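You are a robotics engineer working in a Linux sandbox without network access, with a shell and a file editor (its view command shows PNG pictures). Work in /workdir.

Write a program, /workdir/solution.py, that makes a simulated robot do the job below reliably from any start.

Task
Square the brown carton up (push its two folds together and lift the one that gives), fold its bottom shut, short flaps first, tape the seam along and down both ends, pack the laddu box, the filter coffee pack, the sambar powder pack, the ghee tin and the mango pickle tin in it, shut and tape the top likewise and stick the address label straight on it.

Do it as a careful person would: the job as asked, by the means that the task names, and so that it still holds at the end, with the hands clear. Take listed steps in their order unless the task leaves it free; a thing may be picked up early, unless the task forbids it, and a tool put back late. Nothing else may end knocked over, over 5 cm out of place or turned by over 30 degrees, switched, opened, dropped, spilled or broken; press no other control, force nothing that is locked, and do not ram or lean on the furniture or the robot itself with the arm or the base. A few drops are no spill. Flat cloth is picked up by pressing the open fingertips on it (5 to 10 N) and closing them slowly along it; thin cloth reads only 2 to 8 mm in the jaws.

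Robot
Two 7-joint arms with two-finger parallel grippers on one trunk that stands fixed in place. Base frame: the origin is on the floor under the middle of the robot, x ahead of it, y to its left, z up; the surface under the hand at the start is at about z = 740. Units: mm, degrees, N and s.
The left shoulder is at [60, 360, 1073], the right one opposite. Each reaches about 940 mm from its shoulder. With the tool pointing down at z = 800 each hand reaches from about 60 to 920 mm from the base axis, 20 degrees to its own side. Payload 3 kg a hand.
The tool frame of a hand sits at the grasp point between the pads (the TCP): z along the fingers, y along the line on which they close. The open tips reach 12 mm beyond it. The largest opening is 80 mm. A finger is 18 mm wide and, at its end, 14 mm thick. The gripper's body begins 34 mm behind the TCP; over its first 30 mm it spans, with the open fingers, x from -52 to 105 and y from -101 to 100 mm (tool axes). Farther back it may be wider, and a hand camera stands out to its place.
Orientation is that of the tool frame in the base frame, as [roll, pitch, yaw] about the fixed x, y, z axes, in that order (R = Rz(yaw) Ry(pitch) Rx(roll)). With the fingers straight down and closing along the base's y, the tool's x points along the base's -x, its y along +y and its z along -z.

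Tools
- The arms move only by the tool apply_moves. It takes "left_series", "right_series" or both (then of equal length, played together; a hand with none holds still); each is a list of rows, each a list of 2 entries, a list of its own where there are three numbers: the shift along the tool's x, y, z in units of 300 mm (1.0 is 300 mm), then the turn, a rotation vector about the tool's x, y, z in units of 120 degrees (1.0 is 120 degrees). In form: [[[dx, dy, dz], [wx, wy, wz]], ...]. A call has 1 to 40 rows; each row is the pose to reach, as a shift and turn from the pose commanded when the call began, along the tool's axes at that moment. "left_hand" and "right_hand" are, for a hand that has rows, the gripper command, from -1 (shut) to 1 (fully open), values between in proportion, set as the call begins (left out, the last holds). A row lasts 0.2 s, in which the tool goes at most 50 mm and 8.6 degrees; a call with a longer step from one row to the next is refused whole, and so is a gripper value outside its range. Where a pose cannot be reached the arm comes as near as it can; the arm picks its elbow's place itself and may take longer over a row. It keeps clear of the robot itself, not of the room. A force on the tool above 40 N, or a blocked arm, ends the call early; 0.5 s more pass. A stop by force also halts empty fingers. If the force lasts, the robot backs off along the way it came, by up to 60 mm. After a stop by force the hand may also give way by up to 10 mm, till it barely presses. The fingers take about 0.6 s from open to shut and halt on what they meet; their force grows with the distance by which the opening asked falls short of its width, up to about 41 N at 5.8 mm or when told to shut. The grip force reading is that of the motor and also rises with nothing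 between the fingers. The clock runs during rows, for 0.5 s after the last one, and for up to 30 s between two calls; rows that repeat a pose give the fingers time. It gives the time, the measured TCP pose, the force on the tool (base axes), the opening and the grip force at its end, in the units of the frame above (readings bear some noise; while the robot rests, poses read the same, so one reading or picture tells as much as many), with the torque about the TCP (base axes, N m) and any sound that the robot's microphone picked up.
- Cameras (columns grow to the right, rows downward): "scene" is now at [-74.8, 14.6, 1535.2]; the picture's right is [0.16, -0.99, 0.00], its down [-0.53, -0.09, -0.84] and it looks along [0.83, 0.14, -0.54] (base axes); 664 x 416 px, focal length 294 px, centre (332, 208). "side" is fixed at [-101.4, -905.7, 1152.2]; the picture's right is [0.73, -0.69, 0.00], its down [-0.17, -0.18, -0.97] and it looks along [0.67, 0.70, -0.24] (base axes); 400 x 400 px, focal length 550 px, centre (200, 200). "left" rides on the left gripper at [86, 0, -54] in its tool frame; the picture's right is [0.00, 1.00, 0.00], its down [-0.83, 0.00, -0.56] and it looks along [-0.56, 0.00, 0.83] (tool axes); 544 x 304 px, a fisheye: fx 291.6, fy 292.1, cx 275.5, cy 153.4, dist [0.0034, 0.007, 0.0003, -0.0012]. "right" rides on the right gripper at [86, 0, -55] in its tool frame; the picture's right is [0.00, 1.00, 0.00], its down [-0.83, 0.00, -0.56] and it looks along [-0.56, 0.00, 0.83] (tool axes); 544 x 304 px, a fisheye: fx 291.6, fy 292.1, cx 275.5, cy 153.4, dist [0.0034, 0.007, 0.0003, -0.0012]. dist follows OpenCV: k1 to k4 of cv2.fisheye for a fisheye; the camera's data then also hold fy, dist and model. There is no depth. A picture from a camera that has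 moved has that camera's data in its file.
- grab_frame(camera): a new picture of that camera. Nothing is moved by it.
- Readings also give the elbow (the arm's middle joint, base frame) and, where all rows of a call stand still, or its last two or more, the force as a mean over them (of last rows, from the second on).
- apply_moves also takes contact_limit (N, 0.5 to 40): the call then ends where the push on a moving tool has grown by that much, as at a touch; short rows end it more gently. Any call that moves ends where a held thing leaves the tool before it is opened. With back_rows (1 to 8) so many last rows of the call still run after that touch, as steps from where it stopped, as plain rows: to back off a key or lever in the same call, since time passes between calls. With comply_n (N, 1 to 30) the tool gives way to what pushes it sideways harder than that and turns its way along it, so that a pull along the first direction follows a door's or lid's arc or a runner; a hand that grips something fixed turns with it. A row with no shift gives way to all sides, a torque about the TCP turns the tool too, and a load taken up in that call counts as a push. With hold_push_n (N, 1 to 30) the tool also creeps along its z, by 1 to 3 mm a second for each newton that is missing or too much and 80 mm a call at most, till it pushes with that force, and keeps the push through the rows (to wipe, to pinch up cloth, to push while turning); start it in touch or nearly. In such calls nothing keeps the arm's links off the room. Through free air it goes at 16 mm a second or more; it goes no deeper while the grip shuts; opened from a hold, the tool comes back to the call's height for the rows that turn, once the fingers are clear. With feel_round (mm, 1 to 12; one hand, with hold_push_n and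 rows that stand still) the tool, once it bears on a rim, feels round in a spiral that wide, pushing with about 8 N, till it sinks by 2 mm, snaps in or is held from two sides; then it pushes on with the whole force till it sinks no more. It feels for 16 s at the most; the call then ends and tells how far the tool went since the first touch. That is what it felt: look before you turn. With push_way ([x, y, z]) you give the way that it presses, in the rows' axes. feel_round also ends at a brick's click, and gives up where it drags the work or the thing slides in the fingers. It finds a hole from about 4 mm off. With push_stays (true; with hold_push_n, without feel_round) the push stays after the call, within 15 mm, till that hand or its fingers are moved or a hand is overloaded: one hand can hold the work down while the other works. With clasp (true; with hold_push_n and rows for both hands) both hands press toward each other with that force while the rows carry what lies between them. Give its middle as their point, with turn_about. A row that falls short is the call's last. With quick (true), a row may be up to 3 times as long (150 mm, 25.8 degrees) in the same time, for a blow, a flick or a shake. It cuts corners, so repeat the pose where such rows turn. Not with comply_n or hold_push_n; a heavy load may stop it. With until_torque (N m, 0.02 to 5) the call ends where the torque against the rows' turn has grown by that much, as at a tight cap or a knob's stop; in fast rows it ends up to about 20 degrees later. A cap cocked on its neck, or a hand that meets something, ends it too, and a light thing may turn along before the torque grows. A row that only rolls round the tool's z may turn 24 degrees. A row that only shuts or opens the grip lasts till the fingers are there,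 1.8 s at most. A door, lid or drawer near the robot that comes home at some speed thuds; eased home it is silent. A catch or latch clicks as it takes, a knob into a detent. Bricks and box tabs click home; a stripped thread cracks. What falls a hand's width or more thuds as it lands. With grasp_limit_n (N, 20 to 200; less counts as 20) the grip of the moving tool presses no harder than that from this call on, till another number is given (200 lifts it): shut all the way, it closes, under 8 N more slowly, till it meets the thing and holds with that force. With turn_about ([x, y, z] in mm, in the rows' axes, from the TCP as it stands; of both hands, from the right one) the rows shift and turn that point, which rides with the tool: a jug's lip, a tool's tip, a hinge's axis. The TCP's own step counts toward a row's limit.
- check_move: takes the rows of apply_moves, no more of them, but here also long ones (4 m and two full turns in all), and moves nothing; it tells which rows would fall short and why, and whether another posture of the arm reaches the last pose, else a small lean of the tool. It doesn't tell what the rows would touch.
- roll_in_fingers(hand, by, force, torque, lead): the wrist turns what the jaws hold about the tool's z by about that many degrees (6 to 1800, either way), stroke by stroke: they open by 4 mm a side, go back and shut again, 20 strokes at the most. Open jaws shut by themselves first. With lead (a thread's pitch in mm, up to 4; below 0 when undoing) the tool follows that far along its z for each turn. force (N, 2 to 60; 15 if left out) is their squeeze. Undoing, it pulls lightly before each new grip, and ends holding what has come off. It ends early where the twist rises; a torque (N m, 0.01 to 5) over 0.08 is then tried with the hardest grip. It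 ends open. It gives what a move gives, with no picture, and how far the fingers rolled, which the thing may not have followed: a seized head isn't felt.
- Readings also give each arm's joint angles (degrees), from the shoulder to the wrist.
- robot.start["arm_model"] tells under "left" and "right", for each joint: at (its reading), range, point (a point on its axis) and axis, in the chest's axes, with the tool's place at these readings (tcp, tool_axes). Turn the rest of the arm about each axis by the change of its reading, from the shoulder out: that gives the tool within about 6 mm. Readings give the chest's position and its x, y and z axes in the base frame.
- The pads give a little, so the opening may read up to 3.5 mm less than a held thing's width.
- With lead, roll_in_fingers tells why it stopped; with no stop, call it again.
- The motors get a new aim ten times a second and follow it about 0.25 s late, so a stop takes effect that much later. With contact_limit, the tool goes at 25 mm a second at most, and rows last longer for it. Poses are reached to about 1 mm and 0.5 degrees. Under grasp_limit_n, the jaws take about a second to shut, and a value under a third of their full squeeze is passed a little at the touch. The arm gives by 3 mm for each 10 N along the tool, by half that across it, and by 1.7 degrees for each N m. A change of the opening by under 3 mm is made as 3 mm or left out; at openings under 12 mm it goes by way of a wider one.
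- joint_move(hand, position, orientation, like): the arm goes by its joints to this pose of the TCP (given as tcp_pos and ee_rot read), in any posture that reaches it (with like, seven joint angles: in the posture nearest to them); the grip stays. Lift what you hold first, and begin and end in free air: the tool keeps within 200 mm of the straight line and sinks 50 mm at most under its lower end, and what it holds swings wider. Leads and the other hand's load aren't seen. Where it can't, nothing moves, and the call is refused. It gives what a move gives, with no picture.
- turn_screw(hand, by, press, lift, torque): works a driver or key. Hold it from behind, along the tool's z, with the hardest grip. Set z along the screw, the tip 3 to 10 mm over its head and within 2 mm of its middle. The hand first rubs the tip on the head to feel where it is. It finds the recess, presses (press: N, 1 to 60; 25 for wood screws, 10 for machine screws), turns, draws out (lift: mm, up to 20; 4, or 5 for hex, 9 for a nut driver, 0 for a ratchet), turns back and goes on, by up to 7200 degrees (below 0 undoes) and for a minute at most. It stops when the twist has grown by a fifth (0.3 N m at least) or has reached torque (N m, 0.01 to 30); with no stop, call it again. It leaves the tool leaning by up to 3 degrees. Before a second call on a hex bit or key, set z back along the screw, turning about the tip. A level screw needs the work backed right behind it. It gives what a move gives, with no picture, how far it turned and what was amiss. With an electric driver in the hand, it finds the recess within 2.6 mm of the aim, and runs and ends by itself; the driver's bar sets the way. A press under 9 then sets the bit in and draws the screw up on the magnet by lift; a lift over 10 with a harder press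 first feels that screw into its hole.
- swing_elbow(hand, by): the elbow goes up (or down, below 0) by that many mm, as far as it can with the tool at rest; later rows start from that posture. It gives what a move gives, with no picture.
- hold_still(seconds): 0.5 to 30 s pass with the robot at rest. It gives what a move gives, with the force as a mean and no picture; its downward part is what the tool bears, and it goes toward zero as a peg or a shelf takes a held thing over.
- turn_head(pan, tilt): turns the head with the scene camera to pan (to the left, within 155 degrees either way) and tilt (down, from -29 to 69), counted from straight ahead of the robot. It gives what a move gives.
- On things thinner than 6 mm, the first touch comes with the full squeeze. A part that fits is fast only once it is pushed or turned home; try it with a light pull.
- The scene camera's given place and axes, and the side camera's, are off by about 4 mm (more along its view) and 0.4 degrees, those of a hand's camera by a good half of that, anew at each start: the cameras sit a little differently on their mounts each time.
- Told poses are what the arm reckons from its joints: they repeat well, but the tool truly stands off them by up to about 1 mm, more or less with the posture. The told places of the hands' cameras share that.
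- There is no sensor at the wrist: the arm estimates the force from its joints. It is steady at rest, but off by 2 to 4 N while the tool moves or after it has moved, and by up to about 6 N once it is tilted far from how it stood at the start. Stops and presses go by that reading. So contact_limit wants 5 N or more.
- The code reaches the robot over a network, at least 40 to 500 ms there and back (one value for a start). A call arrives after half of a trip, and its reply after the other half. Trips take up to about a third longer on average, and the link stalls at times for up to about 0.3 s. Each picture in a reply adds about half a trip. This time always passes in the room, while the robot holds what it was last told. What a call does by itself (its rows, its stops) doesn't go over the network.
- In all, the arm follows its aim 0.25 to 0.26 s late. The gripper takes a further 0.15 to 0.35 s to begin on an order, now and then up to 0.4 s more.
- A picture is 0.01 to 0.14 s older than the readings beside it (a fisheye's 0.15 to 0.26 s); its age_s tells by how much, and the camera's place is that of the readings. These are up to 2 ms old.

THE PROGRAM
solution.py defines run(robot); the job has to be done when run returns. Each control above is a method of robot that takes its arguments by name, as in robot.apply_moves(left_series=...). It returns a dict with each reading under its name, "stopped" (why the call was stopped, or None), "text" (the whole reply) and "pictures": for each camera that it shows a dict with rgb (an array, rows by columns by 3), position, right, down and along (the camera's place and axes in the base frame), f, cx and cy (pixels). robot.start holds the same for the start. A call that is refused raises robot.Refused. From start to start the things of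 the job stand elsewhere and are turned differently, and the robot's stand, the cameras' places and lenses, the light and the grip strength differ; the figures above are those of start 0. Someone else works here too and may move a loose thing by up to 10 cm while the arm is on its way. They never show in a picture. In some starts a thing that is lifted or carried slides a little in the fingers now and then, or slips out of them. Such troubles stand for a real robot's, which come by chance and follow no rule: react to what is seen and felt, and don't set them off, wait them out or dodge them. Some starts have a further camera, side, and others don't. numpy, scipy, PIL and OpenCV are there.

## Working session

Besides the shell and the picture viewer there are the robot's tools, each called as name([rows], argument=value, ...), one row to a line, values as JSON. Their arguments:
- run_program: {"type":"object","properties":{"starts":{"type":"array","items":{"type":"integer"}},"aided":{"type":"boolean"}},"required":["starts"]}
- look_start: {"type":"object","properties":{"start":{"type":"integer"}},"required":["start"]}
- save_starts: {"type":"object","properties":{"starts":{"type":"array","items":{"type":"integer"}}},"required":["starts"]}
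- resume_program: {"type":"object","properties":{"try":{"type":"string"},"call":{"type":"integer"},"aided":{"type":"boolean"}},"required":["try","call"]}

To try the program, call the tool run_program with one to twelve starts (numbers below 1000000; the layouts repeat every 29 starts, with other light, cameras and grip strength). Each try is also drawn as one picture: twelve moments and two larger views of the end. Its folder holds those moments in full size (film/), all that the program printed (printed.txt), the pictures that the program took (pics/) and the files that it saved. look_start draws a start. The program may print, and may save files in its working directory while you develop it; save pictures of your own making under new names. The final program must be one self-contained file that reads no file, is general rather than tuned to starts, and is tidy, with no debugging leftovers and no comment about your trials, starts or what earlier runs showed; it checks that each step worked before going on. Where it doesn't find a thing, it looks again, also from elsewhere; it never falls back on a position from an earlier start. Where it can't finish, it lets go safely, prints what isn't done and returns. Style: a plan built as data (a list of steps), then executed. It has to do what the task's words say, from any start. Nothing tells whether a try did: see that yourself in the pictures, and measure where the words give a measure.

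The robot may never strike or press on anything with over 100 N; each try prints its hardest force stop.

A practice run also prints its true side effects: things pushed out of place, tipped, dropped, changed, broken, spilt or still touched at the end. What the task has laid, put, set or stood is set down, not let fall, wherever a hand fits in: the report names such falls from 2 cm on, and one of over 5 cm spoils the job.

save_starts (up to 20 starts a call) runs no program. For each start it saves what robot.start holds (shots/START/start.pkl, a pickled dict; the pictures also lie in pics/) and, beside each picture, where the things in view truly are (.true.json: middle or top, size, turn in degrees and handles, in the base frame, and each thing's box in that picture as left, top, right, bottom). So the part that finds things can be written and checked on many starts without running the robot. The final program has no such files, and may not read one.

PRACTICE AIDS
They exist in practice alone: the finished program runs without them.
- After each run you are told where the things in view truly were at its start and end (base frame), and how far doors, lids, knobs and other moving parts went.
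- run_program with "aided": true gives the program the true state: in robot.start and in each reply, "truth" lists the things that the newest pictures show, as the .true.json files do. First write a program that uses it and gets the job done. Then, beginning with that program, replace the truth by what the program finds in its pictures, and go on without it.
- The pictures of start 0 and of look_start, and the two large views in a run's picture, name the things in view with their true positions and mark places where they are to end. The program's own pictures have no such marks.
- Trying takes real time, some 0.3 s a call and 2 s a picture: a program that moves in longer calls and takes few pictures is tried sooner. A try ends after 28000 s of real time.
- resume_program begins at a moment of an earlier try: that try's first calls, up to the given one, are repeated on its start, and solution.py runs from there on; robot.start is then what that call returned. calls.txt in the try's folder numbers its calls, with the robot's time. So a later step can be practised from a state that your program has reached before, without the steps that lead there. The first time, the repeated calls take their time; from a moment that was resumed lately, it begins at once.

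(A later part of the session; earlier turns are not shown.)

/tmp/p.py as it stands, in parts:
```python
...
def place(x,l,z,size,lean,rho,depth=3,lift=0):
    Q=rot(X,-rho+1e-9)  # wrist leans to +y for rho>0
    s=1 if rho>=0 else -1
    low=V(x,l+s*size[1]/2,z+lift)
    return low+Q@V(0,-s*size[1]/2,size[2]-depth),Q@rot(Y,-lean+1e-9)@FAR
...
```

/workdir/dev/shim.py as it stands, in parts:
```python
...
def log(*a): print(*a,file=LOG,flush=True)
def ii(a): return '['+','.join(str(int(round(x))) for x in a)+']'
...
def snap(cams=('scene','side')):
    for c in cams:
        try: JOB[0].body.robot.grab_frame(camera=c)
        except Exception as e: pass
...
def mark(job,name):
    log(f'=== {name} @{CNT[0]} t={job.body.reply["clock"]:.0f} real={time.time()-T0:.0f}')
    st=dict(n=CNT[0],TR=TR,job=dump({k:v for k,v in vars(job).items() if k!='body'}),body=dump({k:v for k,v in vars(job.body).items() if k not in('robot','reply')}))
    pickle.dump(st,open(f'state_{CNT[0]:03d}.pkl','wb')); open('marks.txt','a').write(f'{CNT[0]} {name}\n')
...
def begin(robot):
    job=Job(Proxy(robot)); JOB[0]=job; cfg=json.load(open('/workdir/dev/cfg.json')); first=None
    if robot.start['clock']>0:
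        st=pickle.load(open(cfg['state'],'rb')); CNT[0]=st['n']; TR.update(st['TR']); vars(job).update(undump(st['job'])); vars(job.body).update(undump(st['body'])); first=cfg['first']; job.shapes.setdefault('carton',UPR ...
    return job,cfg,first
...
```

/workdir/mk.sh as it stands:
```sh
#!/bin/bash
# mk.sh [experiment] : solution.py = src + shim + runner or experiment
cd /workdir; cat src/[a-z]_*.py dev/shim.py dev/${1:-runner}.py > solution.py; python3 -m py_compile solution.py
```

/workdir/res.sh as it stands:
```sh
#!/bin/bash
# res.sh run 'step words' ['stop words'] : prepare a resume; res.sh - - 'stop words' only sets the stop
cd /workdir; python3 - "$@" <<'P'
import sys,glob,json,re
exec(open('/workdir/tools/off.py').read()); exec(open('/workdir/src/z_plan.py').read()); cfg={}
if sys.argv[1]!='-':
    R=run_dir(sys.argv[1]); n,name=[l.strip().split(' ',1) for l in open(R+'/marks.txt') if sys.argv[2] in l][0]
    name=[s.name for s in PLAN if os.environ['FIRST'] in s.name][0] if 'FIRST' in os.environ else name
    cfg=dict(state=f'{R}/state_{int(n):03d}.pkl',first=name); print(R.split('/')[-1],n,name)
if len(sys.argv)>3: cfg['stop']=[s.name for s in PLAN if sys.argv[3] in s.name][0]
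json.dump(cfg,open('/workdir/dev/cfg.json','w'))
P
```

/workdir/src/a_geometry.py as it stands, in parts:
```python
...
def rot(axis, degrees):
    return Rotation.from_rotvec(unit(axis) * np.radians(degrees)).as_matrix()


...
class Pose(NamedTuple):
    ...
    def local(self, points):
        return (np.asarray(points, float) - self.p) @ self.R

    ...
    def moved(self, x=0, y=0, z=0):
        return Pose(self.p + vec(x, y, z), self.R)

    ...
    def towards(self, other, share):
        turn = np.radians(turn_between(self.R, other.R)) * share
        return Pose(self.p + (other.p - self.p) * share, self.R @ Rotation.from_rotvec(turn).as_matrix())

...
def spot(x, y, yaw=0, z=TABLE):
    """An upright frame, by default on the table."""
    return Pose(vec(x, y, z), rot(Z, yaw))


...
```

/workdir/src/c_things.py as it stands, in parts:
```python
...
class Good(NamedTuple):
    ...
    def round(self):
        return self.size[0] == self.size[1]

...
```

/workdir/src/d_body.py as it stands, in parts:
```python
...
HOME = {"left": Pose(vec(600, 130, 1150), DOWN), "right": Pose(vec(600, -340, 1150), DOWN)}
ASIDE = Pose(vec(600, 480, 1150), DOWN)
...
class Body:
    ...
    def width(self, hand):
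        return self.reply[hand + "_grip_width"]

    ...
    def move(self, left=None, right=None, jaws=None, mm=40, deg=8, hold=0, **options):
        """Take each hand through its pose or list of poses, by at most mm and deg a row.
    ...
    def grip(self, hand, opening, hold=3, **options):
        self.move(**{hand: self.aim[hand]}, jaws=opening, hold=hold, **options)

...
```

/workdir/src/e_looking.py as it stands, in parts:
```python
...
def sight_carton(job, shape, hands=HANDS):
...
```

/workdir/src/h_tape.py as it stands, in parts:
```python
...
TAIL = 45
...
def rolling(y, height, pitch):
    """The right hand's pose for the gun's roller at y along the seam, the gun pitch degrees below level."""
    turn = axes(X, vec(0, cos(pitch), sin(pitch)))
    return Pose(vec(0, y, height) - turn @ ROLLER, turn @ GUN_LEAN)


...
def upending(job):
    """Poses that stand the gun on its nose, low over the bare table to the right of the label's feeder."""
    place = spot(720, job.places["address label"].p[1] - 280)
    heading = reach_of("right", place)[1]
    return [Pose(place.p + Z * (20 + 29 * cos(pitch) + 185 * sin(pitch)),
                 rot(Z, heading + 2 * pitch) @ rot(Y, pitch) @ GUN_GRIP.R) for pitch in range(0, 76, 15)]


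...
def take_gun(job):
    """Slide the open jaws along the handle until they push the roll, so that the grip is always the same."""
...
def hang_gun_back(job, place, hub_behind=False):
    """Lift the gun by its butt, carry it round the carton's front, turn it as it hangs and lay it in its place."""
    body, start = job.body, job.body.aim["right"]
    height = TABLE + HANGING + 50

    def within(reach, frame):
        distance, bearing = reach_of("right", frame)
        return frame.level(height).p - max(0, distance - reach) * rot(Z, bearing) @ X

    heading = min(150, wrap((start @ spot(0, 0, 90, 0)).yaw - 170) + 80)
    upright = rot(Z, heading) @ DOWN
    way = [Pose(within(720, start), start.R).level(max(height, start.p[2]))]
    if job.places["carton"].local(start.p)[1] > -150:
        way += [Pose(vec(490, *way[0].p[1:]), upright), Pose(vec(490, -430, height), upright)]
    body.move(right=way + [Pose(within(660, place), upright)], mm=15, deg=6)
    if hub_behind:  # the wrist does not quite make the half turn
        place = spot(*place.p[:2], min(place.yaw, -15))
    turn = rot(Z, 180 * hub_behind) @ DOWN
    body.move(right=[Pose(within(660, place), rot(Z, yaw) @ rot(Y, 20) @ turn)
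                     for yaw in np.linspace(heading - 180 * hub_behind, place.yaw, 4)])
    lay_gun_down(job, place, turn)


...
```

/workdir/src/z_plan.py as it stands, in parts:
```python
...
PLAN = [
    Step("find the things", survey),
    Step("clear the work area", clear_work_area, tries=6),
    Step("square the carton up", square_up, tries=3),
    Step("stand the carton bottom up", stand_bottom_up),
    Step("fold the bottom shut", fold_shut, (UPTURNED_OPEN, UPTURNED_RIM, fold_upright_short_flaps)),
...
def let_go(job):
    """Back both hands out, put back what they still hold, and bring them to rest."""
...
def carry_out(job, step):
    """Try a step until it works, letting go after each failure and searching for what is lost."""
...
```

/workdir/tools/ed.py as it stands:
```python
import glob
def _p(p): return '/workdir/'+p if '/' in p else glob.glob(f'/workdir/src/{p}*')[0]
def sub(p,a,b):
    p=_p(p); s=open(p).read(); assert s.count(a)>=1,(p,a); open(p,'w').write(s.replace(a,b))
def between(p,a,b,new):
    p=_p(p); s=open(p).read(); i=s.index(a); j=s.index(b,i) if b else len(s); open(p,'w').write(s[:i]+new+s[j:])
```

View /workdir/v/a.png

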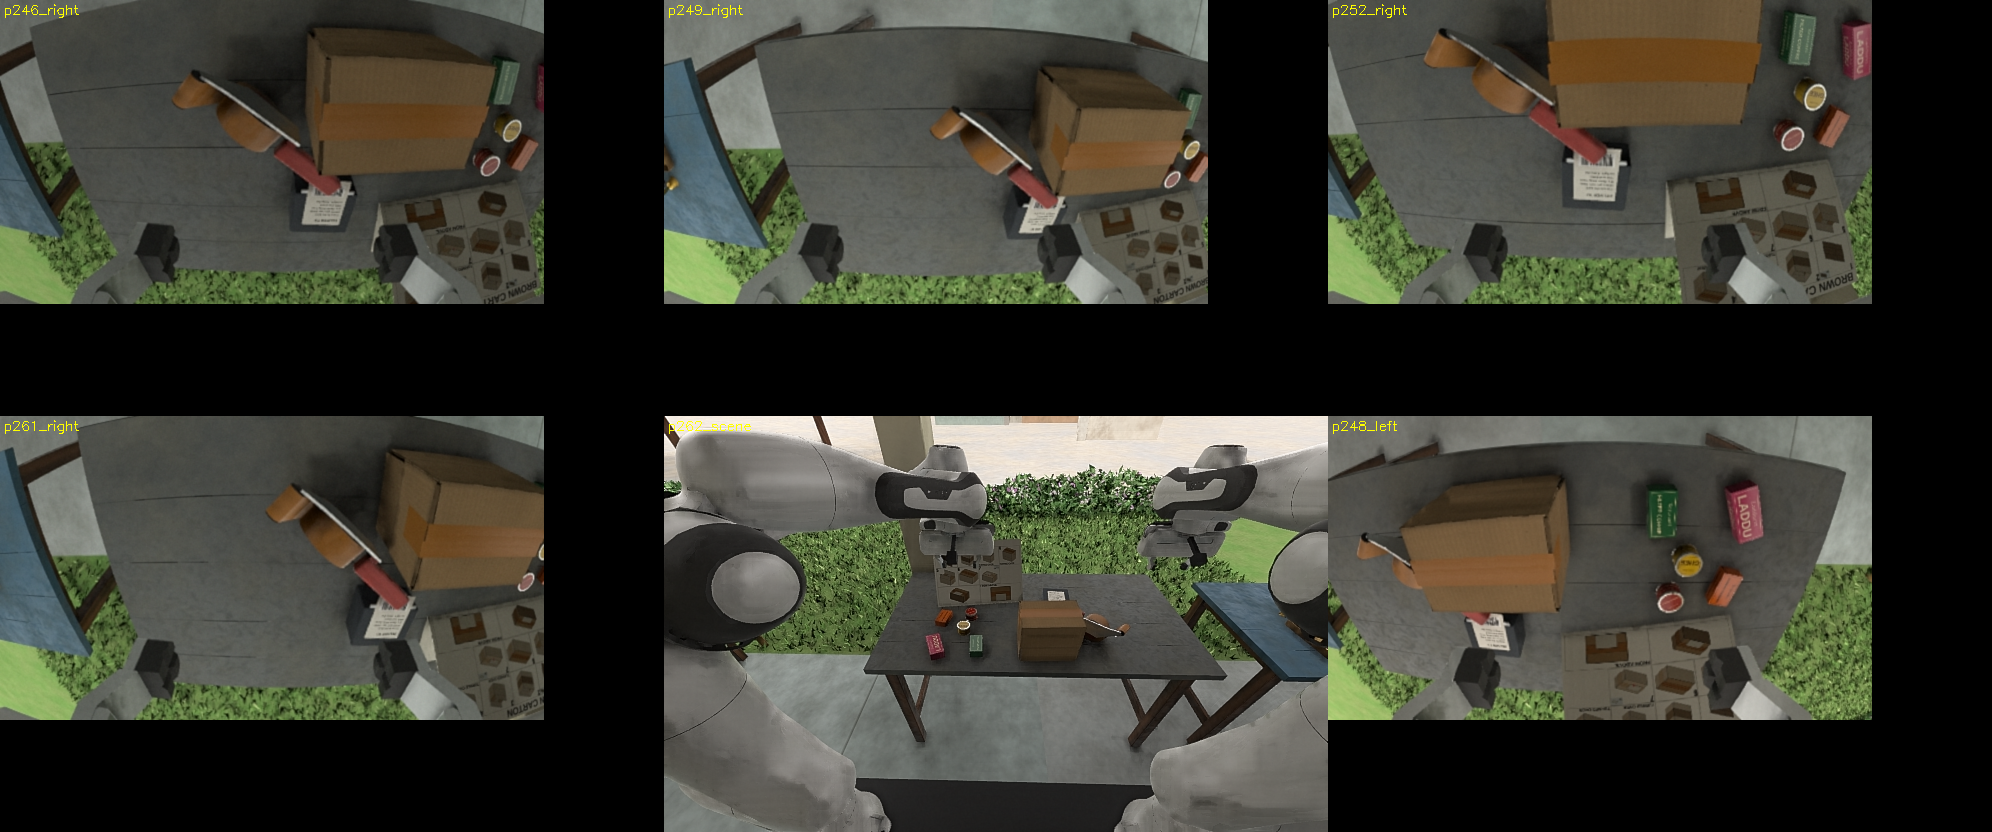

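```bash
cd /workdir; cat > /tmp/e.py <<'E'
exec(open('/workdir/tools/ed.py').read())
sub('h_tape',"""    body.move(right=way + [Pose(within(660, place), upright)], mm=15, deg=6)
""","""    roomy = within(660, spot(place.p[0], min(place.p[1], job.places["carton"].p[1] - 370)))
    body.move(right=way + [Pose(roomy, upright)], mm=15, deg=6)
""")
sub('h_tape',"""    body.move(right=[Pose(within(660, place), rot(Z, yaw) @ rot(Y, 20) @ turn)
                     for yaw in np.linspace(heading - 180 * hub_behind, place.yaw, 4)])
""","""    body.move(right=[Pose(roomy, rot(Z, yaw) @ rot(Y, 20) @ turn) for yaw in np.linspace(heading - 180 * hub_behind, place.yaw, 4)])
""")
E
python3 /tmp/e.py; cat > dev/gun_drops2.py <<'E'
def run(robot):
    global bare_stretches
    job,cfg,first=begin(robot); body=job.body; names=[s.name for s in PLAN]
    for step in PLAN[names.index(first) if first else 0:6]:
        mark(job,step.name)
        if not carry_out(job,step): log('FAIL',step.name); return
    step=PLAN[5]; shape,height,_=step.arguments; bare_stretches=lambda *a: []
    rng=np.random.default_rng(int(abs(robot.start['left_tcp_pos'][1])*10)+cfg.get('seed',0))
    home=job.places['tape gun']
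    for k in range(cfg.get('n',6)):
        mark(job,'drop')
        try:
            rim=job.places['carton'].moved(z=height); body.move(left=ASIDE)
            take_gun(job); back=rng.random()<.4
            if back:
                P=job.places['carton']@rolling(-200,height+45,85); way=[Pose(P.p,rot(Z,-35)@P.R)]+upending(job)[::-1][:4]; body.move(right=upending(job)+way[:1])
                f=rng.uniform(.4,4)
            else:
                way=upending(job)[1:]+[rim@rolling(-165,-TAIL,85)]; body.move(right=upending(job)[:2]); f=rng.uniform(.5,4.9)
            i=int(f); P=way[i].towards(way[i+1],f-i); body.move(right=way[1:i+1]+[P])
            log('=== DROP',back,round(f,2))
            body.move(right=P.towards(way[min(i+1+(f-i>.5),len(way)-1)],.7),jaws=30,mm=15,deg=5,hold=1)
            body.grip('right',0,hold=4,grasp_limit_n=200)
        except Trouble as e: log('!!',e)
        log('   emulated',body.width('right'),{k:v for k,v in TR.get('red tape gun',{}).items() if k in('centre','yaw','tilt')})
        try: let_go(job)
        except Trouble as e: log('!! let go',e)
        ok=carry_out(job,step._replace(tries=3)); body.move(right=HOME['right'].moved(0,-130,0)); snap(('right',))
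        g=job.places['tape gun']; log('   RESULT',ok,ii([*home.local(g.p)[:2],g.yaw-home.yaw]))
        if not ok: snap(); return
        sight_carton(job,shape)
E
cat > dr2.sh <<'E'
#!/bin/bash
cd /workdir; for d in runs/$1*; do echo $d; sed -n '/^=== drop/,$p' $d/log.txt | grep -E "^(=== DROP|!!|FAIL|   (emul|RESULT|see (FL|GUN)))" | sed "s/ err.*//; s/'centre': //; s/'//g; s/\.0//g" | cut -c1-120 | tr '\n' '|' | sed 's/=== DROP/\n/g; s/   */ /g'; echo; done
E
chmod +x dr2.sh; ./res.sh -; ./mk.sh gun_drops2
```

```text
(no output)
```

run_program(starts=[116,119,121,122,129,130], aided=true)

```text
start 116: the program ran to its end; ended at 650 s after 305 calls; force stops 0; side effects: none; picture: runs/123_start116/film.png
truly, at the start (base frame, mm): brown carton middle [691.0, -83.0, 742.0], turned -103.0 degrees; laddu box middle [623.0, 234.0, 757.0], turned 3.0 degrees; brown carton inside top [648.0, -74.0, 818.0], turned -103.0 degrees; filter coffee pack middle [640.0, 134.0, 758.0], turned -11.0 degrees; sambar powder pack middle [863.0, 215.0, 755.0], turned 23.0 degrees; ghee tin middle [741.0, 135.0, 760.0], turned -68.0 degrees; mango pickle tin middle [884.0, 97.0, 760.0], turned -103.0 degrees; address label middle [912.0, -229.0, 815.0], turned -107.0 degrees; brown carton back wall middle [659.0, -230.0, 751.0], turned to 178.0 degrees (shut 90.0, open 0.0); brown carton back bottom flap middle [572.0, -210.0, 751.0], turned to 0.0 degrees (shut 90.0, open 0.0); brown carton back top flap middle [745.0, -249.0, 751.0], turned to 0.0 degrees (shut 90.0, open 0.0); brown carton right bottom flap middle [568.0, -245.0, 744.0], turned to -0.0 degrees (shut 90.0, open 0.0); brown carton left wall middle [699.0, -49.0, 748.0], turned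 to 2.0 degrees (shut 90.0, open 0.0); brown carton front bottom flap middle [605.0, -64.0, 742.0], turned to 0.0 degrees (shut 90.0, open 0.0); brown carton front top flap middle [778.0, -103.0, 742.0], turned to 0.0 degrees (shut 90.0, open 0.0); brown carton left bottom flap middle [616.0, -31.0, 748.0], turned to 0.0 degrees (shut 90.0, open 0.0)
truly, at the end (base frame, mm): brown carton middle [587.0, -191.0, 866.0], turned -94.0 degrees; laddu box middle [623.0, 234.0, 757.0], turned 3.0 degrees; brown carton inside top [663.0, -197.0, 911.0], turned -94.0 degrees; filter coffee pack middle [640.0, 134.0, 758.0], turned -11.0 degrees; sambar powder pack middle [863.0, 215.0, 755.0], turned 23.0 degrees; ghee tin middle [741.0, 135.0, 760.0], turned -68.0 degrees; mango pickle tin middle [779.0, 227.0, 760.0], turned -96.0 degrees; address label middle [912.0, -229.0, 815.0], turned -107.0 degrees; brown carton right bottom flap middle [658.0, -272.0, 913.0], turned to 90.0 degrees (shut 90.0, open 0.0); brown carton right wall middle [655.0, -310.0, 866.0], turned to 88.6 degrees (shut 90.0, open 0.0); brown carton left bottom flap middle [668.0, -125.0, 913.0], turned to 90.0 degrees (shut 90.0, open 0.0); red tape gun middle [696.0, -545.0, 817.0], turned 153.0 degrees; brown carton front bottom flap middle [625.0, -194.0, 917.0], turned to 90.3 degrees (shut 90.0, open 0.0); brown carton left wall middle [672.0, -87.0, 866.0], turned to 88.6 degrees (shut 90.0, open 0.0); brown carton back bottom flap middle [701.0, -203.0, 917.0], turned to 90.3 degrees (shut 90.0, open 0.0); brown carton right top flap middle [654.0, -310.0, 782.0], turned to 0.0 degrees (shut 90.0, open 0.0)
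truly, parts that move: brown carton back wall turns from 90 (shut) to 0 (open) degrees: 178 at the start, 45.4 to 178 on the way, 91.4 at the end; brown carton back bottom flap turns from 90 (shut) to 0 (open) degrees: 0 at the start, -0.1 to 90.3 on the way, 90.3 at the end; brown carton back top flap turns from 90 (shut) to 0 (open) degrees: 0 at the start, 0 to 2.3 on the way, 1.5 at the end; brown carton right bottom flap turns from 90 (shut) to 0 (open) degrees: -0 at the start, -0 to 127.8 on the way, 90 at the end; brown carton left wall turns from 90 (shut) to 0 (open) degrees: 2 at the start, 2 to 134.6 on the way, 88.6 at the end; brown carton front bottom flap turns from 90 (shut) to 0 (open) degrees: 0 at the start, 0 to 90.3 on the way, 90.3 at the end; brown carton front top flap turns from 90 (shut) to 0 (open) degrees: 0 at the start, 0 to 3.1 on the way, 0.4 at the end; brown carton left bottom flap turns from 90 (shut) to 0 (open) degrees: 0 at the start, 0 to 148 on the way, 90 at the end
Trouble in 'tape the bottom': the tape gun's butt is not in the jaws
Trouble in 'tape the bottom': the tape gun's butt is not in the jaws
Trouble in 'tape the bottom': the tape gun's butt is not in the jaws

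start 119: the program ran to its end; ended at 749 s after 365 calls; force stops 0; side effects: none; picture: runs/123_start119/film.png
truly, at the start (base frame, mm): brown carton middle [735.0, -113.0, 742.0], turned -123.0 degrees; laddu box middle [654.0, 303.0, 757.0], turned 23.0 degrees; brown carton inside top [698.0, -88.0, 818.0], turned -123.0 degrees; filter coffee pack middle [651.0, 181.0, 758.0], turned -22.0 degrees; sambar powder pack middle [797.0, 273.0, 755.0], turned -3.0 degrees; ghee tin middle [795.0, 99.0, 760.0], turned -91.0 degrees; mango pickle tin middle [866.0, 195.0, 760.0], turned -86.0 degrees; address label middle [897.0, -261.0, 815.0], turned -88.0 degrees; brown carton back bottom flap middle [579.0, -189.0, 751.0], turned to 0.0 degrees (shut 90.0, open 0.0); brown carton right bottom flap middle [563.0, -221.0, 744.0], turned to -0.0 degrees (shut 90.0, open 0.0); brown carton back wall middle [653.0, -238.0, 751.0], turned to 178.0 degrees (shut 90.0, open 0.0); brown carton front bottom flap middle [661.0, -64.0, 742.0], turned to 0.0 degrees (shut 90.0, open 0.0); brown carton back top flap middle [727.0, -287.0, 751.0], turned to 0.0 degrees (shut 90.0, open 0.0); brown carton left bottom flap middle [683.0, -37.0, 748.0], turned to 0.0 degrees (shut 90.0, open 0.0); brown carton left wall middle [754.0, -83.0, 748.0], turned to 2.0 degrees (shut 90.0, open 0.0); brown carton front top flap middle [809.0, -161.0, 742.0], turned to 0.0 degrees (shut 90.0, open 0.0)
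truly, at the end (base frame, mm): brown carton middle [582.0, -185.0, 866.0], turned -92.0 degrees; laddu box middle [654.0, 303.0, 757.0], turned 23.0 degrees; brown carton inside top [659.0, -187.0, 911.0], turned -92.0 degrees; filter coffee pack middle [651.0, 181.0, 758.0], turned -22.0 degrees; sambar powder pack middle [797.0, 273.0, 755.0], turned -3.0 degrees; ghee tin middle [795.0, 99.0, 760.0], turned -91.0 degrees; mango pickle tin middle [866.0, 195.0, 760.0], turned -86.0 degrees; address label middle [897.0, -261.0, 815.0], turned -88.0 degrees; brown carton right bottom flap middle [657.0, -262.0, 913.0], turned to 90.0 degrees (shut 90.0, open 0.0); brown carton right wall middle [655.0, -301.0, 866.0], turned to 88.8 degrees (shut 90.0, open 0.0); brown carton left bottom flap middle [660.0, -115.0, 913.0], turned to 90.0 degrees (shut 90.0, open 0.0); brown carton left wall middle [662.0, -77.0, 866.0], turned to 88.8 degrees (shut 90.0, open 0.0); brown carton front bottom flap middle [620.0, -186.0, 917.0], turned to 90.3 degrees (shut 90.0, open 0.0); brown carton back bottom flap middle [697.0, -191.0, 917.0], turned to 90.3 degrees (shut 90.0, open 0.0); brown carton right top flap middle [655.0, -301.0, 782.0], turned to -0.0 degrees (shut 90.0, open 0.0); brown carton back wall middle [735.0, -193.0, 866.0], turned to 91.2 degrees (shut 90.0, open 0.0)
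truly, parts that move: brown carton back bottom flap turns from 90 (shut) to 0 (open) degrees: 0 at the start, 0 to 90.3 on the way, 90.3 at the end; brown carton right bottom flap turns from 90 (shut) to 0 (open) degrees: -0 at the start, -0.1 to 134.7 on the way, 90 at the end; brown carton back wall turns from 90 (shut) to 0 (open) degrees: 178 at the start, 45 to 178 on the way, 91.2 at the end; brown carton front bottom flap turns from 90 (shut) to 0 (open) degrees: 0 at the start, 0 to 90.3 on the way, 90.3 at the end; brown carton back top flap turns from 90 (shut) to 0 (open) degrees: 0 at the start, 0 to 2.7 on the way, 1.2 at the end; brown carton left bottom flap turns from 90 (shut) to 0 (open) degrees: 0 at the start, 0 to 139.6 on the way, 90 at the end; brown carton left wall turns from 90 (shut) to 0 (open) degrees: 2 at the start, 2 to 135 on the way, 88.8 at the end; brown carton front top flap turns from 90 (shut) to 0 (open) degrees: 0 at the start, 0 to 2.7 on the way, 1 at the end
Trouble in 'tape the bottom': the arm stopped: stopped in row 14 (right hand): the held thing left the tool; the commanded pose is now the measured one
Trouble in 'tape the bottom': the tape gun is not to be seen at its place
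Trouble in 'tape the bottom': the tape gun is not to be seen at its place

start 121: the program ran to its end; ended at 1382 s after 597 calls; force stops 0; side effects: none; picture: runs/123_start121/film.png
truly, at the start (base frame, mm): brown carton middle [678.0, -94.0, 742.0], turned -96.0 degrees; laddu box middle [629.0, 221.0, 757.0], turned -1.0 degrees; brown carton inside top [634.0, -90.0, 818.0], turned -96.0 degrees; filter coffee pack middle [651.0, 107.0, 758.0], turned 5.0 degrees; sambar powder pack middle [868.0, 180.0, 755.0], turned 28.0 degrees; ghee tin middle [756.0, 130.0, 760.0], turned -103.0 degrees; mango pickle tin middle [889.0, 64.0, 760.0], turned -63.0 degrees; address label middle [914.0, -191.0, 815.0], turned -107.0 degrees; brown carton back bottom flap middle [574.0, -234.0, 751.0], turned to 0.0 degrees (shut 90.0, open 0.0); brown carton right bottom flap middle [575.0, -270.0, 744.0], turned to -0.0 degrees (shut 90.0, open 0.0); brown carton back wall middle [663.0, -243.0, 751.0], turned to 178.0 degrees (shut 90.0, open 0.0); brown carton back top flap middle [751.0, -252.0, 751.0], turned to 0.0 degrees (shut 90.0, open 0.0); brown carton front bottom flap middle [590.0, -85.0, 742.0], turned to 0.0 degrees (shut 90.0, open 0.0); brown carton left bottom flap middle [597.0, -51.0, 748.0], turned to 0.0 degrees (shut 90.0, open 0.0); brown carton left wall middle [681.0, -59.0, 748.0], turned to 2.0 degrees (shut 90.0, open 0.0); brown carton front top flap middle [766.0, -103.0, 742.0], turned to 0.0 degrees (shut 90.0, open 0.0)
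truly, at the end (base frame, mm): brown carton middle [584.0, -176.0, 866.0], turned -94.0 degrees; laddu box middle [629.0, 221.0, 757.0], turned -1.0 degrees; brown carton inside top [661.0, -182.0, 911.0], turned -94.0 degrees; filter coffee pack middle [651.0, 107.0, 758.0], turned 5.0 degrees; sambar powder pack middle [780.0, 215.0, 755.0], turned -12.0 degrees; ghee tin middle [756.0, 130.0, 760.0], turned -103.0 degrees; mango pickle tin middle [792.0, 311.0, 760.0], turned -47.0 degrees; address label middle [914.0, -191.0, 815.0], turned -107.0 degrees; brown carton left bottom flap middle [664.0, -111.0, 913.0], turned to 90.0 degrees (shut 90.0, open 0.0); brown carton right bottom flap middle [657.0, -258.0, 913.0], turned to 90.0 degrees (shut 90.0, open 0.0); brown carton front bottom flap middle [623.0, -179.0, 917.0], turned to 90.3 degrees (shut 90.0, open 0.0); brown carton back bottom flap middle [699.0, -191.0, 917.0], turned to 90.3 degrees (shut 90.0, open 0.0); brown carton right wall middle [653.0, -296.0, 866.0], turned to 87.4 degrees (shut 90.0, open 0.0); brown carton left wall middle [668.0, -73.0, 866.0], turned to 87.4 degrees (shut 90.0, open 0.0); brown carton back wall middle [737.0, -193.0, 866.0], turned to 92.6 degrees (shut 90.0, open 0.0); brown carton right top flap middle [653.0, -296.0, 782.0], turned to -0.0 degrees (shut 90.0, open 0.0)
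truly, parts that move: brown carton back bottom flap turns from 90 (shut) to 0 (open) degrees: 0 at the start, 0 to 90.3 on the way, 90.3 at the end; brown carton right bottom flap turns from 90 (shut) to 0 (open) degrees: -0 at the start, -0.1 to 137.4 on the way, 90 at the end; brown carton back wall turns from 90 (shut) to 0 (open) degrees: 178 at the start, 45 to 178 on the way, 92.6 at the end; brown carton back top flap turns from 90 (shut) to 0 (open) degrees: 0 at the start, -0.3 to 1.6 on the way, 1.6 at the end; brown carton front bottom flap turns from 90 (shut) to 0 (open) degrees: 0 at the start, 0 to 90.3 on the way, 90.3 at the end; brown carton left bottom flap turns from 90 (shut) to 0 (open) degrees: 0 at the start, 0 to 139 on the way, 90 at the end; brown carton left wall turns from 90 (shut) to 0 (open) degrees: 2 at the start, 2 to 135 on the way, 87.4 at the end; brown carton front top flap turns from 90 (shut) to 0 (open) degrees: 0 at the start, 0 to 2.3 on the way, 1.3 at the end

start 122: the program ran to its end; ended at 1111 s after 493 calls; force stops 1, the hardest at 42 N; side effects: parcel gun on the floor; picture: runs/123_start122/film.png
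truly, at the start (base frame, mm): brown carton middle [699.0, -58.0, 742.0], turned -105.0 degrees; laddu box middle [612.0, 271.0, 757.0], turned 4.0 degrees; brown carton inside top [656.0, -46.0, 818.0], turned -105.0 degrees; filter coffee pack middle [630.0, 131.0, 758.0], turned 6.0 degrees; sambar powder pack middle [757.0, 293.0, 755.0], turned -29.0 degrees; ghee tin middle [782.0, 161.0, 760.0], turned -59.0 degrees; mango pickle tin middle [879.0, 143.0, 760.0], turned -126.0 degrees; address label middle [959.0, -299.0, 815.0], turned -104.0 degrees; brown carton back bottom flap middle [574.0, -179.0, 751.0], turned to 0.0 degrees (shut 90.0, open 0.0); brown carton back wall middle [659.0, -203.0, 751.0], turned to 178.0 degrees (shut 90.0, open 0.0); brown carton front bottom flap middle [613.0, -34.0, 742.0], turned to 0.0 degrees (shut 90.0, open 0.0); brown carton left bottom flap middle [627.0, -2.0, 748.0], turned to 0.0 degrees (shut 90.0, open 0.0); brown carton left wall middle [708.0, -24.0, 748.0], turned to 2.0 degrees (shut 90.0, open 0.0); brown carton back top flap middle [745.0, -226.0, 751.0], turned to 0.0 degrees (shut 90.0, open 0.0); brown carton front top flap middle [785.0, -82.0, 742.0], turned to 0.0 degrees (shut 90.0, open 0.0); brown carton left top flap middle [790.0, -47.0, 748.0], turned to 0.0 degrees (shut 90.0, open 0.0)
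truly, at the end (base frame, mm): brown carton middle [592.0, -93.0, 866.0], turned -91.0 degrees; laddu box middle [612.0, 271.0, 757.0], turned 4.0 degrees; brown carton inside top [669.0, -94.0, 911.0], turned -91.0 degrees; filter coffee pack middle [630.0, 131.0, 758.0], turned 6.0 degrees; sambar powder pack middle [757.0, 293.0, 755.0], turned -29.0 degrees; ghee tin middle [782.0, 161.0, 760.0], turned -59.0 degrees; mango pickle tin middle [879.0, 143.0, 760.0], turned -126.0 degrees; address label middle [959.0, -299.0, 815.0], turned -104.0 degrees; brown carton left bottom flap middle [670.0, -22.0, 913.0], turned to 90.0 degrees (shut 90.0, open 0.0); brown carton left wall middle [671.0, 16.0, 866.0], turned to 88.8 degrees (shut 90.0, open 0.0); brown carton front bottom flap middle [630.0, -94.0, 917.0], turned to 90.3 degrees (shut 90.0, open 0.0); brown carton back bottom flap middle [708.0, -98.0, 917.0], turned to 90.3 degrees (shut 90.0, open 0.0); brown carton right bottom flap middle [668.0, -170.0, 913.0], turned to 90.0 degrees (shut 90.0, open 0.0); brown carton right wall middle [667.0, -208.0, 866.0], turned to 88.8 degrees (shut 90.0, open 0.0); brown carton left top flap middle [671.0, 16.0, 782.0], turned to 0.1 degrees (shut 90.0, open 0.0); brown carton back wall middle [746.0, -99.0, 866.0], turned to 91.2 degrees (shut 90.0, open 0.0)
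truly, parts that move: brown carton back bottom flap turns from 90 (shut) to 0 (open) degrees: 0 at the start, -0.1 to 90.3 on the way, 90.3 at the end; brown carton back wall turns from 90 (shut) to 0 (open) degrees: 178 at the start, 45 to 178 on the way, 91.2 at the end; brown carton front bottom flap turns from 90 (shut) to 0 (open) degrees: 0 at the start, 0 to 90.3 on the way, 90.3 at the end; brown carton left bottom flap turns from 90 (shut) to 0 (open) degrees: 0 at the start, 0 to 136.1 on the way, 90 at the end; brown carton left wall turns from 90 (shut) to 0 (open) degrees: 2 at the start, 2 to 135 on the way, 88.8 at the end; brown carton back top flap turns from 90 (shut) to 0 (open) degrees: 0 at the start, 0 to 2.3 on the way, 1.1 at the end; brown carton front top flap turns from 90 (shut) to 0 (open) degrees: 0 at the start, -1 to 3.3 on the way, -1 at the end; brown carton left top flap turns from 90 (shut) to 0 (open) degrees: 0 at the start, 0 to 0.1 on the way, 0.1 at the end
Trouble in 'tape the bottom': the arm stopped: stopped in row 12 (right hand): the held thing left the tool; the commanded pose is now the measured one
Trouble in 'tape the bottom': the arm stopped: stopped in row 26 (right hand): the force on the tool passed its limit at 42 N (the readings are from after the stop); the commanded pose is now the measured one
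Trouble in 'tape the bottom': the arm stopped: stopped in row 21 (right hand): the held thing left the tool; the commanded pose is now the measured one
Trouble in 'tape the bottom': cannot find the tape gun
Trouble in 'tape the bottom': cannot find the tape gun

start 129: the program ran to its end; ended at 940 s after 471 calls; force stops 0; side effects: none; picture: runs/123_start129/film.png
truly, at the start (base frame, mm): brown carton middle [650.0, -264.0, 742.0], turned -65.0 degrees; laddu box middle [649.0, 26.0, 757.0], turned 18.0 degrees; brown carton inside top [610.0, -284.0, 818.0], turned -65.0 degrees; filter coffee pack middle [606.0, -88.0, 758.0], turned -13.0 degrees; sambar powder pack middle [790.0, 79.0, 755.0], turned -3.0 degrees; ghee tin middle [768.0, -72.0, 760.0], turned -116.0 degrees; mango pickle tin middle [887.0, -29.0, 760.0], turned -111.0 degrees; address label middle [914.0, -451.0, 815.0], turned -103.0 degrees; brown carton left bottom flap middle [558.0, -269.0, 748.0], turned to 0.0 degrees (shut 90.0, open 0.0); brown carton front bottom flap middle [570.0, -303.0, 742.0], turned to 0.0 degrees (shut 90.0, open 0.0); brown carton left wall middle [635.0, -233.0, 748.0], turned to 2.0 degrees (shut 90.0, open 0.0); brown carton back bottom flap middle [634.0, -438.0, 751.0], turned to 0.0 degrees (shut 90.0, open 0.0); brown carton right bottom flap middle [653.0, -468.0, 744.0], turned to -0.0 degrees (shut 90.0, open 0.0); brown carton left top flap middle [711.0, -196.0, 748.0], turned to 0.0 degrees (shut 90.0, open 0.0); brown carton back wall middle [714.0, -400.0, 751.0], turned to 178.0 degrees (shut 90.0, open 0.0); brown carton front top flap middle [730.0, -226.0, 742.0], turned to 0.0 degrees (shut 90.0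, open 0.0)
truly, at the end (base frame, mm): brown carton middle [597.0, -72.0, 866.0], turned -91.0 degrees; laddu box middle [654.0, 114.0, 757.0], turned -12.0 degrees; brown carton inside top [674.0, -73.0, 911.0], turned -91.0 degrees; filter coffee pack middle [606.0, 214.0, 758.0], turned -12.0 degrees; sambar powder pack middle [780.0, 250.0, 755.0], turned -11.0 degrees; ghee tin middle [785.0, 74.0, 760.0], turned -106.0 degrees; mango pickle tin middle [755.0, 170.0, 760.0], turned -95.0 degrees; address label middle [914.0, -451.0, 815.0], turned -103.0 degrees; brown carton left bottom flap middle [673.0, -2.0, 913.0], turned to 90.0 degrees (shut 90.0, open 0.0); brown carton left wall middle [675.0, 36.0, 866.0], turned to 88.1 degrees (shut 90.0, open 0.0); brown carton front bottom flap middle [635.0, -73.0, 917.0], turned to 90.3 degrees (shut 90.0, open 0.0); brown carton back bottom flap middle [712.0, -78.0, 917.0], turned to 90.3 degrees (shut 90.0, open 0.0); brown carton right bottom flap middle [674.0, -149.0, 913.0], turned to 90.0 degrees (shut 90.0, open 0.0); brown carton back wall middle [750.0, -79.0, 866.0], turned to 91.9 degrees (shut 90.0, open 0.0); brown carton left top flap middle [675.0, 36.0, 782.0], turned to 0.0 degrees (shut 90.0, open 0.0); brown carton right wall middle [672.0, -187.0, 866.0], turned to 88.1 degrees (shut 90.0, open 0.0)
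truly, parts that move: brown carton left bottom flap turns from 90 (shut) to 0 (open) degrees: 0 at the start, 0 to 133.2 on the way, 90 at the end; brown carton front bottom flap turns from 90 (shut) to 0 (open) degrees: 0 at the start, -0.1 to 90.3 on the way, 90.3 at the end; brown carton left wall turns from 90 (shut) to 0 (open) degrees: 2 at the start, 2 to 135 on the way, 88.1 at the end; brown carton back bottom flap turns from 90 (shut) to 0 (open) degrees: 0 at the start, 0 to 90.3 on the way, 90.3 at the end; brown carton right bottom flap turns from 90 (shut) to 0 (open) degrees: -0 at the start, -0.1 to 140.4 on the way, 90 at the end; brown carton left top flap turns from 90 (shut) to 0 (open) degrees: 0 at the start, 0 to 0 on the way, 0 at the end; brown carton back wall turns from 90 (shut) to 0 (open) degrees: 178 at the start, 45 to 178 on the way, 91.9 at the end; brown carton front top flap turns from 90 (shut) to 0 (open) degrees: 0 at the start, 0 to 4.2 on the way, 1.4 at the end
Trouble in 'tape the bottom': the right hand fell short of its pose
Trouble in 'tape the bottom': cannot find the tape gun
Trouble in 'tape the bottom': cannot find the tape gun
Trouble in 'tape the bottom': the tape gun is not to be seen at its place

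start 130: the program ran to its end; ended at 830 s after 378 calls; force stops 0; side effects: none; picture: runs/123_start130/film.png
truly, at the start (base frame, mm): brown carton middle [656.0, -82.0, 742.0], turned -74.0 degrees; laddu box middle [638.0, 293.0, 757.0], turned 16.0 degrees; brown carton inside top [614.0, -94.0, 818.0], turned -74.0 degrees; filter coffee pack middle [636.0, 132.0, 758.0], turned -25.0 degrees; sambar powder pack middle [809.0, 205.0, 755.0], turned -29.0 degrees; ghee tin middle [756.0, 110.0, 760.0], turned -92.0 degrees; mango pickle tin middle [831.0, 88.0, 760.0], turned -93.0 degrees; address label middle [946.0, -286.0, 815.0], turned -92.0 degrees; brown carton back bottom flap middle [612.0, -250.0, 751.0], turned to 0.0 degrees (shut 90.0, open 0.0); brown carton right bottom flap middle [625.0, -283.0, 744.0], turned to -0.0 degrees (shut 90.0, open 0.0); brown carton back wall middle [697.0, -226.0, 751.0], turned to 178.0 degrees (shut 90.0, open 0.0); brown carton front bottom flap middle [571.0, -106.0, 742.0], turned to 0.0 degrees (shut 90.0, open 0.0); brown carton left bottom flap middle [565.0, -71.0, 748.0], turned to 0.0 degrees (shut 90.0, open 0.0); brown carton left wall middle [647.0, -48.0, 748.0], turned to 2.0 degrees (shut 90.0, open 0.0); brown carton back top flap middle [783.0, -202.0, 751.0], turned to 0.0 degrees (shut 90.0, open 0.0); brown carton front top flap middle [742.0, -57.0, 742.0], turned to 0.0 degrees (shut 90.0, open 0.0)
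truly, at the end (base frame, mm): brown carton middle [585.0, -186.0, 866.0], turned -95.0 degrees; laddu box middle [638.0, 293.0, 757.0], turned 16.0 degrees; brown carton inside top [661.0, -194.0, 911.0], turned -95.0 degrees; filter coffee pack middle [636.0, 132.0, 758.0], turned -25.0 degrees; sambar powder pack middle [809.0, 205.0, 755.0], turned -29.0 degrees; ghee tin middle [756.0, 110.0, 760.0], turned -92.0 degrees; mango pickle tin middle [831.0, 88.0, 760.0], turned -93.0 degrees; address label middle [946.0, -286.0, 815.0], turned -92.0 degrees; brown carton right bottom flap middle [655.0, -268.0, 913.0], turned to 90.0 degrees (shut 90.0, open 0.0); brown carton right wall middle [651.0, -306.0, 866.0], turned to 89.5 degrees (shut 90.0, open 0.0); brown carton left bottom flap middle [668.0, -121.0, 913.0], turned to 90.0 degrees (shut 90.0, open 0.0); brown carton left wall middle [672.0, -83.0, 866.0], turned to 89.5 degrees (shut 90.0, open 0.0); brown carton front bottom flap middle [623.0, -190.0, 917.0], turned to 90.3 degrees (shut 90.0, open 0.0); brown carton back bottom flap middle [700.0, -198.0, 917.0], turned to 90.3 degrees (shut 90.0, open 0.0); red tape gun middle [726.0, -628.0, 789.0], turned 95.0 degrees; brown carton right top flap middle [651.0, -305.0, 782.0], turned to 0.0 degrees (shut 90.0, open 0.0)
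truly, parts that move: brown carton back bottom flap turns from 90 (shut) to 0 (open) degrees: 0 at the start, 0 to 90.3 on the way, 90.3 at the end; brown carton right bottom flap turns from 90 (shut) to 0 (open) degrees: -0 at the start, -0.1 to 131.7 on the way, 90 at the end; brown carton back wall turns from 90 (shut) to 0 (open) degrees: 178 at the start, 45 to 178 on the way, 90.5 at the end; brown carton front bottom flap turns from 90 (shut) to 0 (open) degrees: 0 at the start, -0.1 to 90.3 on the way, 90.3 at the end; brown carton left bottom flap turns from 90 (shut) to 0 (open) degrees: 0 at the start, 0 to 143.7 on the way, 90 at the end; brown carton left wall turns from 90 (shut) to 0 (open) degrees: 2 at the start, 2 to 135 on the way, 89.5 at the end; brown carton back top flap turns from 90 (shut) to 0 (open) degrees: 0 at the start, 0 to 2.2 on the way, 1.5 at the end; brown carton front top flap turns from 90 (shut) to 0 (open) degrees: 0 at the start, 0 to 3.2 on the way, 0.6 at the end
Trouble in 'tape the bottom': the arm stopped: stopped in row 5 (right hand): the held thing left the tool; the commanded pose is now the measured one
Trouble in 'tape the bottom': the hand does not get to the tape gun's butt
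Trouble in 'tape the bottom': the hand does not get to the tape gun's butt
Trouble in 'tape the bottom': the hand does not get to the tape gun's butt
```

```bash
cd /workdir; ./dr2.sh 123
```

```text
runs/123_start116

 True 3.49| emulated 0 {[775, -540, 769], yaw: 91, tilt: 0}| RESULT True [1,-3,0]|
 False 2.14| emulated 0 {[775, -576, 789], yaw: 149, tilt: 90}| see GUN_ON_BUTT [813,-599] 149.1 m0.84 s0.76| see GUN_ON_NOSE [745,-571] 152.4 m0.88 s0.99|!! Trouble in tape the bottom: the tape guns butt is not in the jaws| see GUN_ON_NOSE [744,-572] 151.4 m0.86 s0.99|!! Trouble in tape the bottom: the tape guns butt is not in the jaws| see GUN_ON_NOSE [743,-573] 152.6 m0.88 s0.98|!! Trouble in tape the bottom: the tape guns butt is not in the jaws| RESULT False [-12,-31,141]|
runs/123_start119
!! the arm stopped: stopped in row 11 (right hand): the held thing left the tool; the commanded pose is now the measured| emulated 0 {[714, -605, 769], yaw: 79, tilt: 1}| RESULT True [-5,-1,0]|
 False 0.6| emulated 0 {[733, -550, 769], yaw: 51, tilt: 0}| RESULT True [-8,-1,0]|
 True 1.85| emulated 0 {[739, -664, 789], yaw: 101, tilt: 90}| see GUN_ON_BUTT [745,-703] 101.3 m0.84 s0.76| see GUN_ON_BUTT [686,-675] 101.6 m0.84 s0.74|!! Trouble in tape the bottom: the arm stopped: stopped in row 14 (right hand): the held thing left the tool; the comman| see GUN_ON_NOSE NONE [([614,-983], 0, np.float64(0)), ([885,-803], 0.34, np.float64(1))]|!! Trouble in tape the bottom: the tape gun is not to be seen at its place| see GUN_ON_NOSE NONE [([883,-811], 0.31, np.float64(1)), ([885,-808], 0.33, np.float64(1))]|!! Trouble in tape the bottom: the tape gun is not to be seen at its place| RESULT False [87,-184,-116]|
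runs/123_start121

 False 1.43| emulated 0 {[759, -495, 769], yaw: 105, tilt: 0}| RESULT True [-3,-1,0]|
 False 2.47| emulated 0 {[790, -555, 789], yaw: 119, tilt: 90}| see GUN_ON_BUTT [807,-593] 118.9 m0.84 s0.75| see GUN_ON_BUTT [716,-573] 119.4 m0.83 s0.74| RESULT True [-6,-2,0]|
 True 3.73| emulated 0 {[734, -479, 769], yaw: 73, tilt: 0}| RESULT True [-10,-5,-1]|
 True 3.87| emulated 0 {[745, -501, 769], yaw: 55, tilt: 0}| RESULT True [-15,-7,-1]|
 False 2.48| emulated 0 {[833, -497, 769], yaw: 90, tilt: 0}| RESULT True [-19,-9,-1]|
 True 3.78| emulated 0 {[734, -489, 769], yaw: 63, tilt: 0}| RESULT True [-24,-11,-1]|
runs/123_start122

 False 0.59| emulated 0 {[744, -604, 769], yaw: 44, tilt: 0}| RESULT True [-2,-3,0]|
 False 12| emulated 0 {[756, -601, 769], yaw: 72, tilt: 0}|!! Trouble in tape the bottom: the arm stopped: stopped in row 12 (right hand): the held thing left the tool; the comman| see GUN_ON_BUTT [645,-334] -72.1 m0.86 s0.83|!! Trouble in tape the bottom: the arm stopped: stopped in row 26 (right hand): the force on the tool passed its limit a| see GUN_ON_BUTT [643,-327] -72.1 m0.86 s0.79| see GUN_ON_BUTT [613,-344] -54.8 m0.88 s0.80| see GUN_ON_BUTT [585,-387] -28.4 m0.86 s0.83| RESULT True [-4,-5,0]|!! the arm stopped: stopped in row 35 (right hand): the held thing left the tool; the commanded pose is now the measured| emulated 0 {[834, -467, 770], yaw: 100, tilt: 2}| RESULT True [-5,-8,1]|
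 True 1.41| emulated 0 {[690, -754, 782], yaw: 83, tilt: 90}| see GUN_ON_BUTT [686,-801] 83 m0.82 s0.97| see GUN_ON_BUTT [644,-774] 90.1 m0.78 s0.70|!! Trouble in tape the bottom: the arm stopped: stopped in row 21 (right hand): the held thing left the tool; the comman|!! Trouble in tape the bottom: cannot find the tape gun|!! Trouble in tape the bottom: cannot find the tape gun| RESULT False [-97,-189,79]|
runs/123_start129

 False 4.82| emulated 0 {[664, -421, 789], yaw: 83, tilt: 90}| see GUN_ON_BUTT [658,-475] 83.1 m0.86 s0.88|!! Trouble in tape the bottom: the right hand fell short of its pose| RESULT True [0,-2,0]|
 False 23| emulated 0 {[788, -777, 769], yaw: 96, tilt: 0}| RESULT True [-5,-2,0]|
 False 2.95| emulated 0 {[617, -880, 767], yaw: 128, tilt: 174}|!! Trouble in tape the bottom: cannot find the tape gun|!! Trouble in tape the bottom: cannot find the tape gun| see GUN_ON_NOSE NONE [([613,130], 0.19, np.float64(1)), ([696,232], 0.31, np.float64(1))]|!! Trouble in tape the bottom: the tape gun is not to be seen at its place| RESULT False [140,987,-10]|
runs/123_start130

 True 2.12| emulated 0 {[813, -620, 769], yaw: 93, tilt: 0}|!! Trouble in tape the bottom: the arm stopped: stopped in row 5 (right hand): the held thing left the tool; the command| RESULT True [-9,-2,0]|
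 True 2.21| emulated 0 {[814, -606, 769], yaw: 98, tilt: 0}| RESULT True [-17,-2,0]|
 True 12| emulated 0 {[726, -633, 789], yaw: 95, tilt: 90}| see GUN_ON_BUTT [726,-671] 95.1 m0.83 s0.76|!! Trouble in tape the bottom: the hand does not get to the tape guns butt| see GUN_ON_BUTT [725,-671] 95 m0.83 s0.76|!! Trouble in tape the bottom: the hand does not get to the tape guns butt| see GUN_ON_BUTT [725,-669] 94.8 m0.83 s0.76|!! Trouble in tape the bottom: the hand does not get to the tape guns butt| RESULT False [-27,-194,111]|
```

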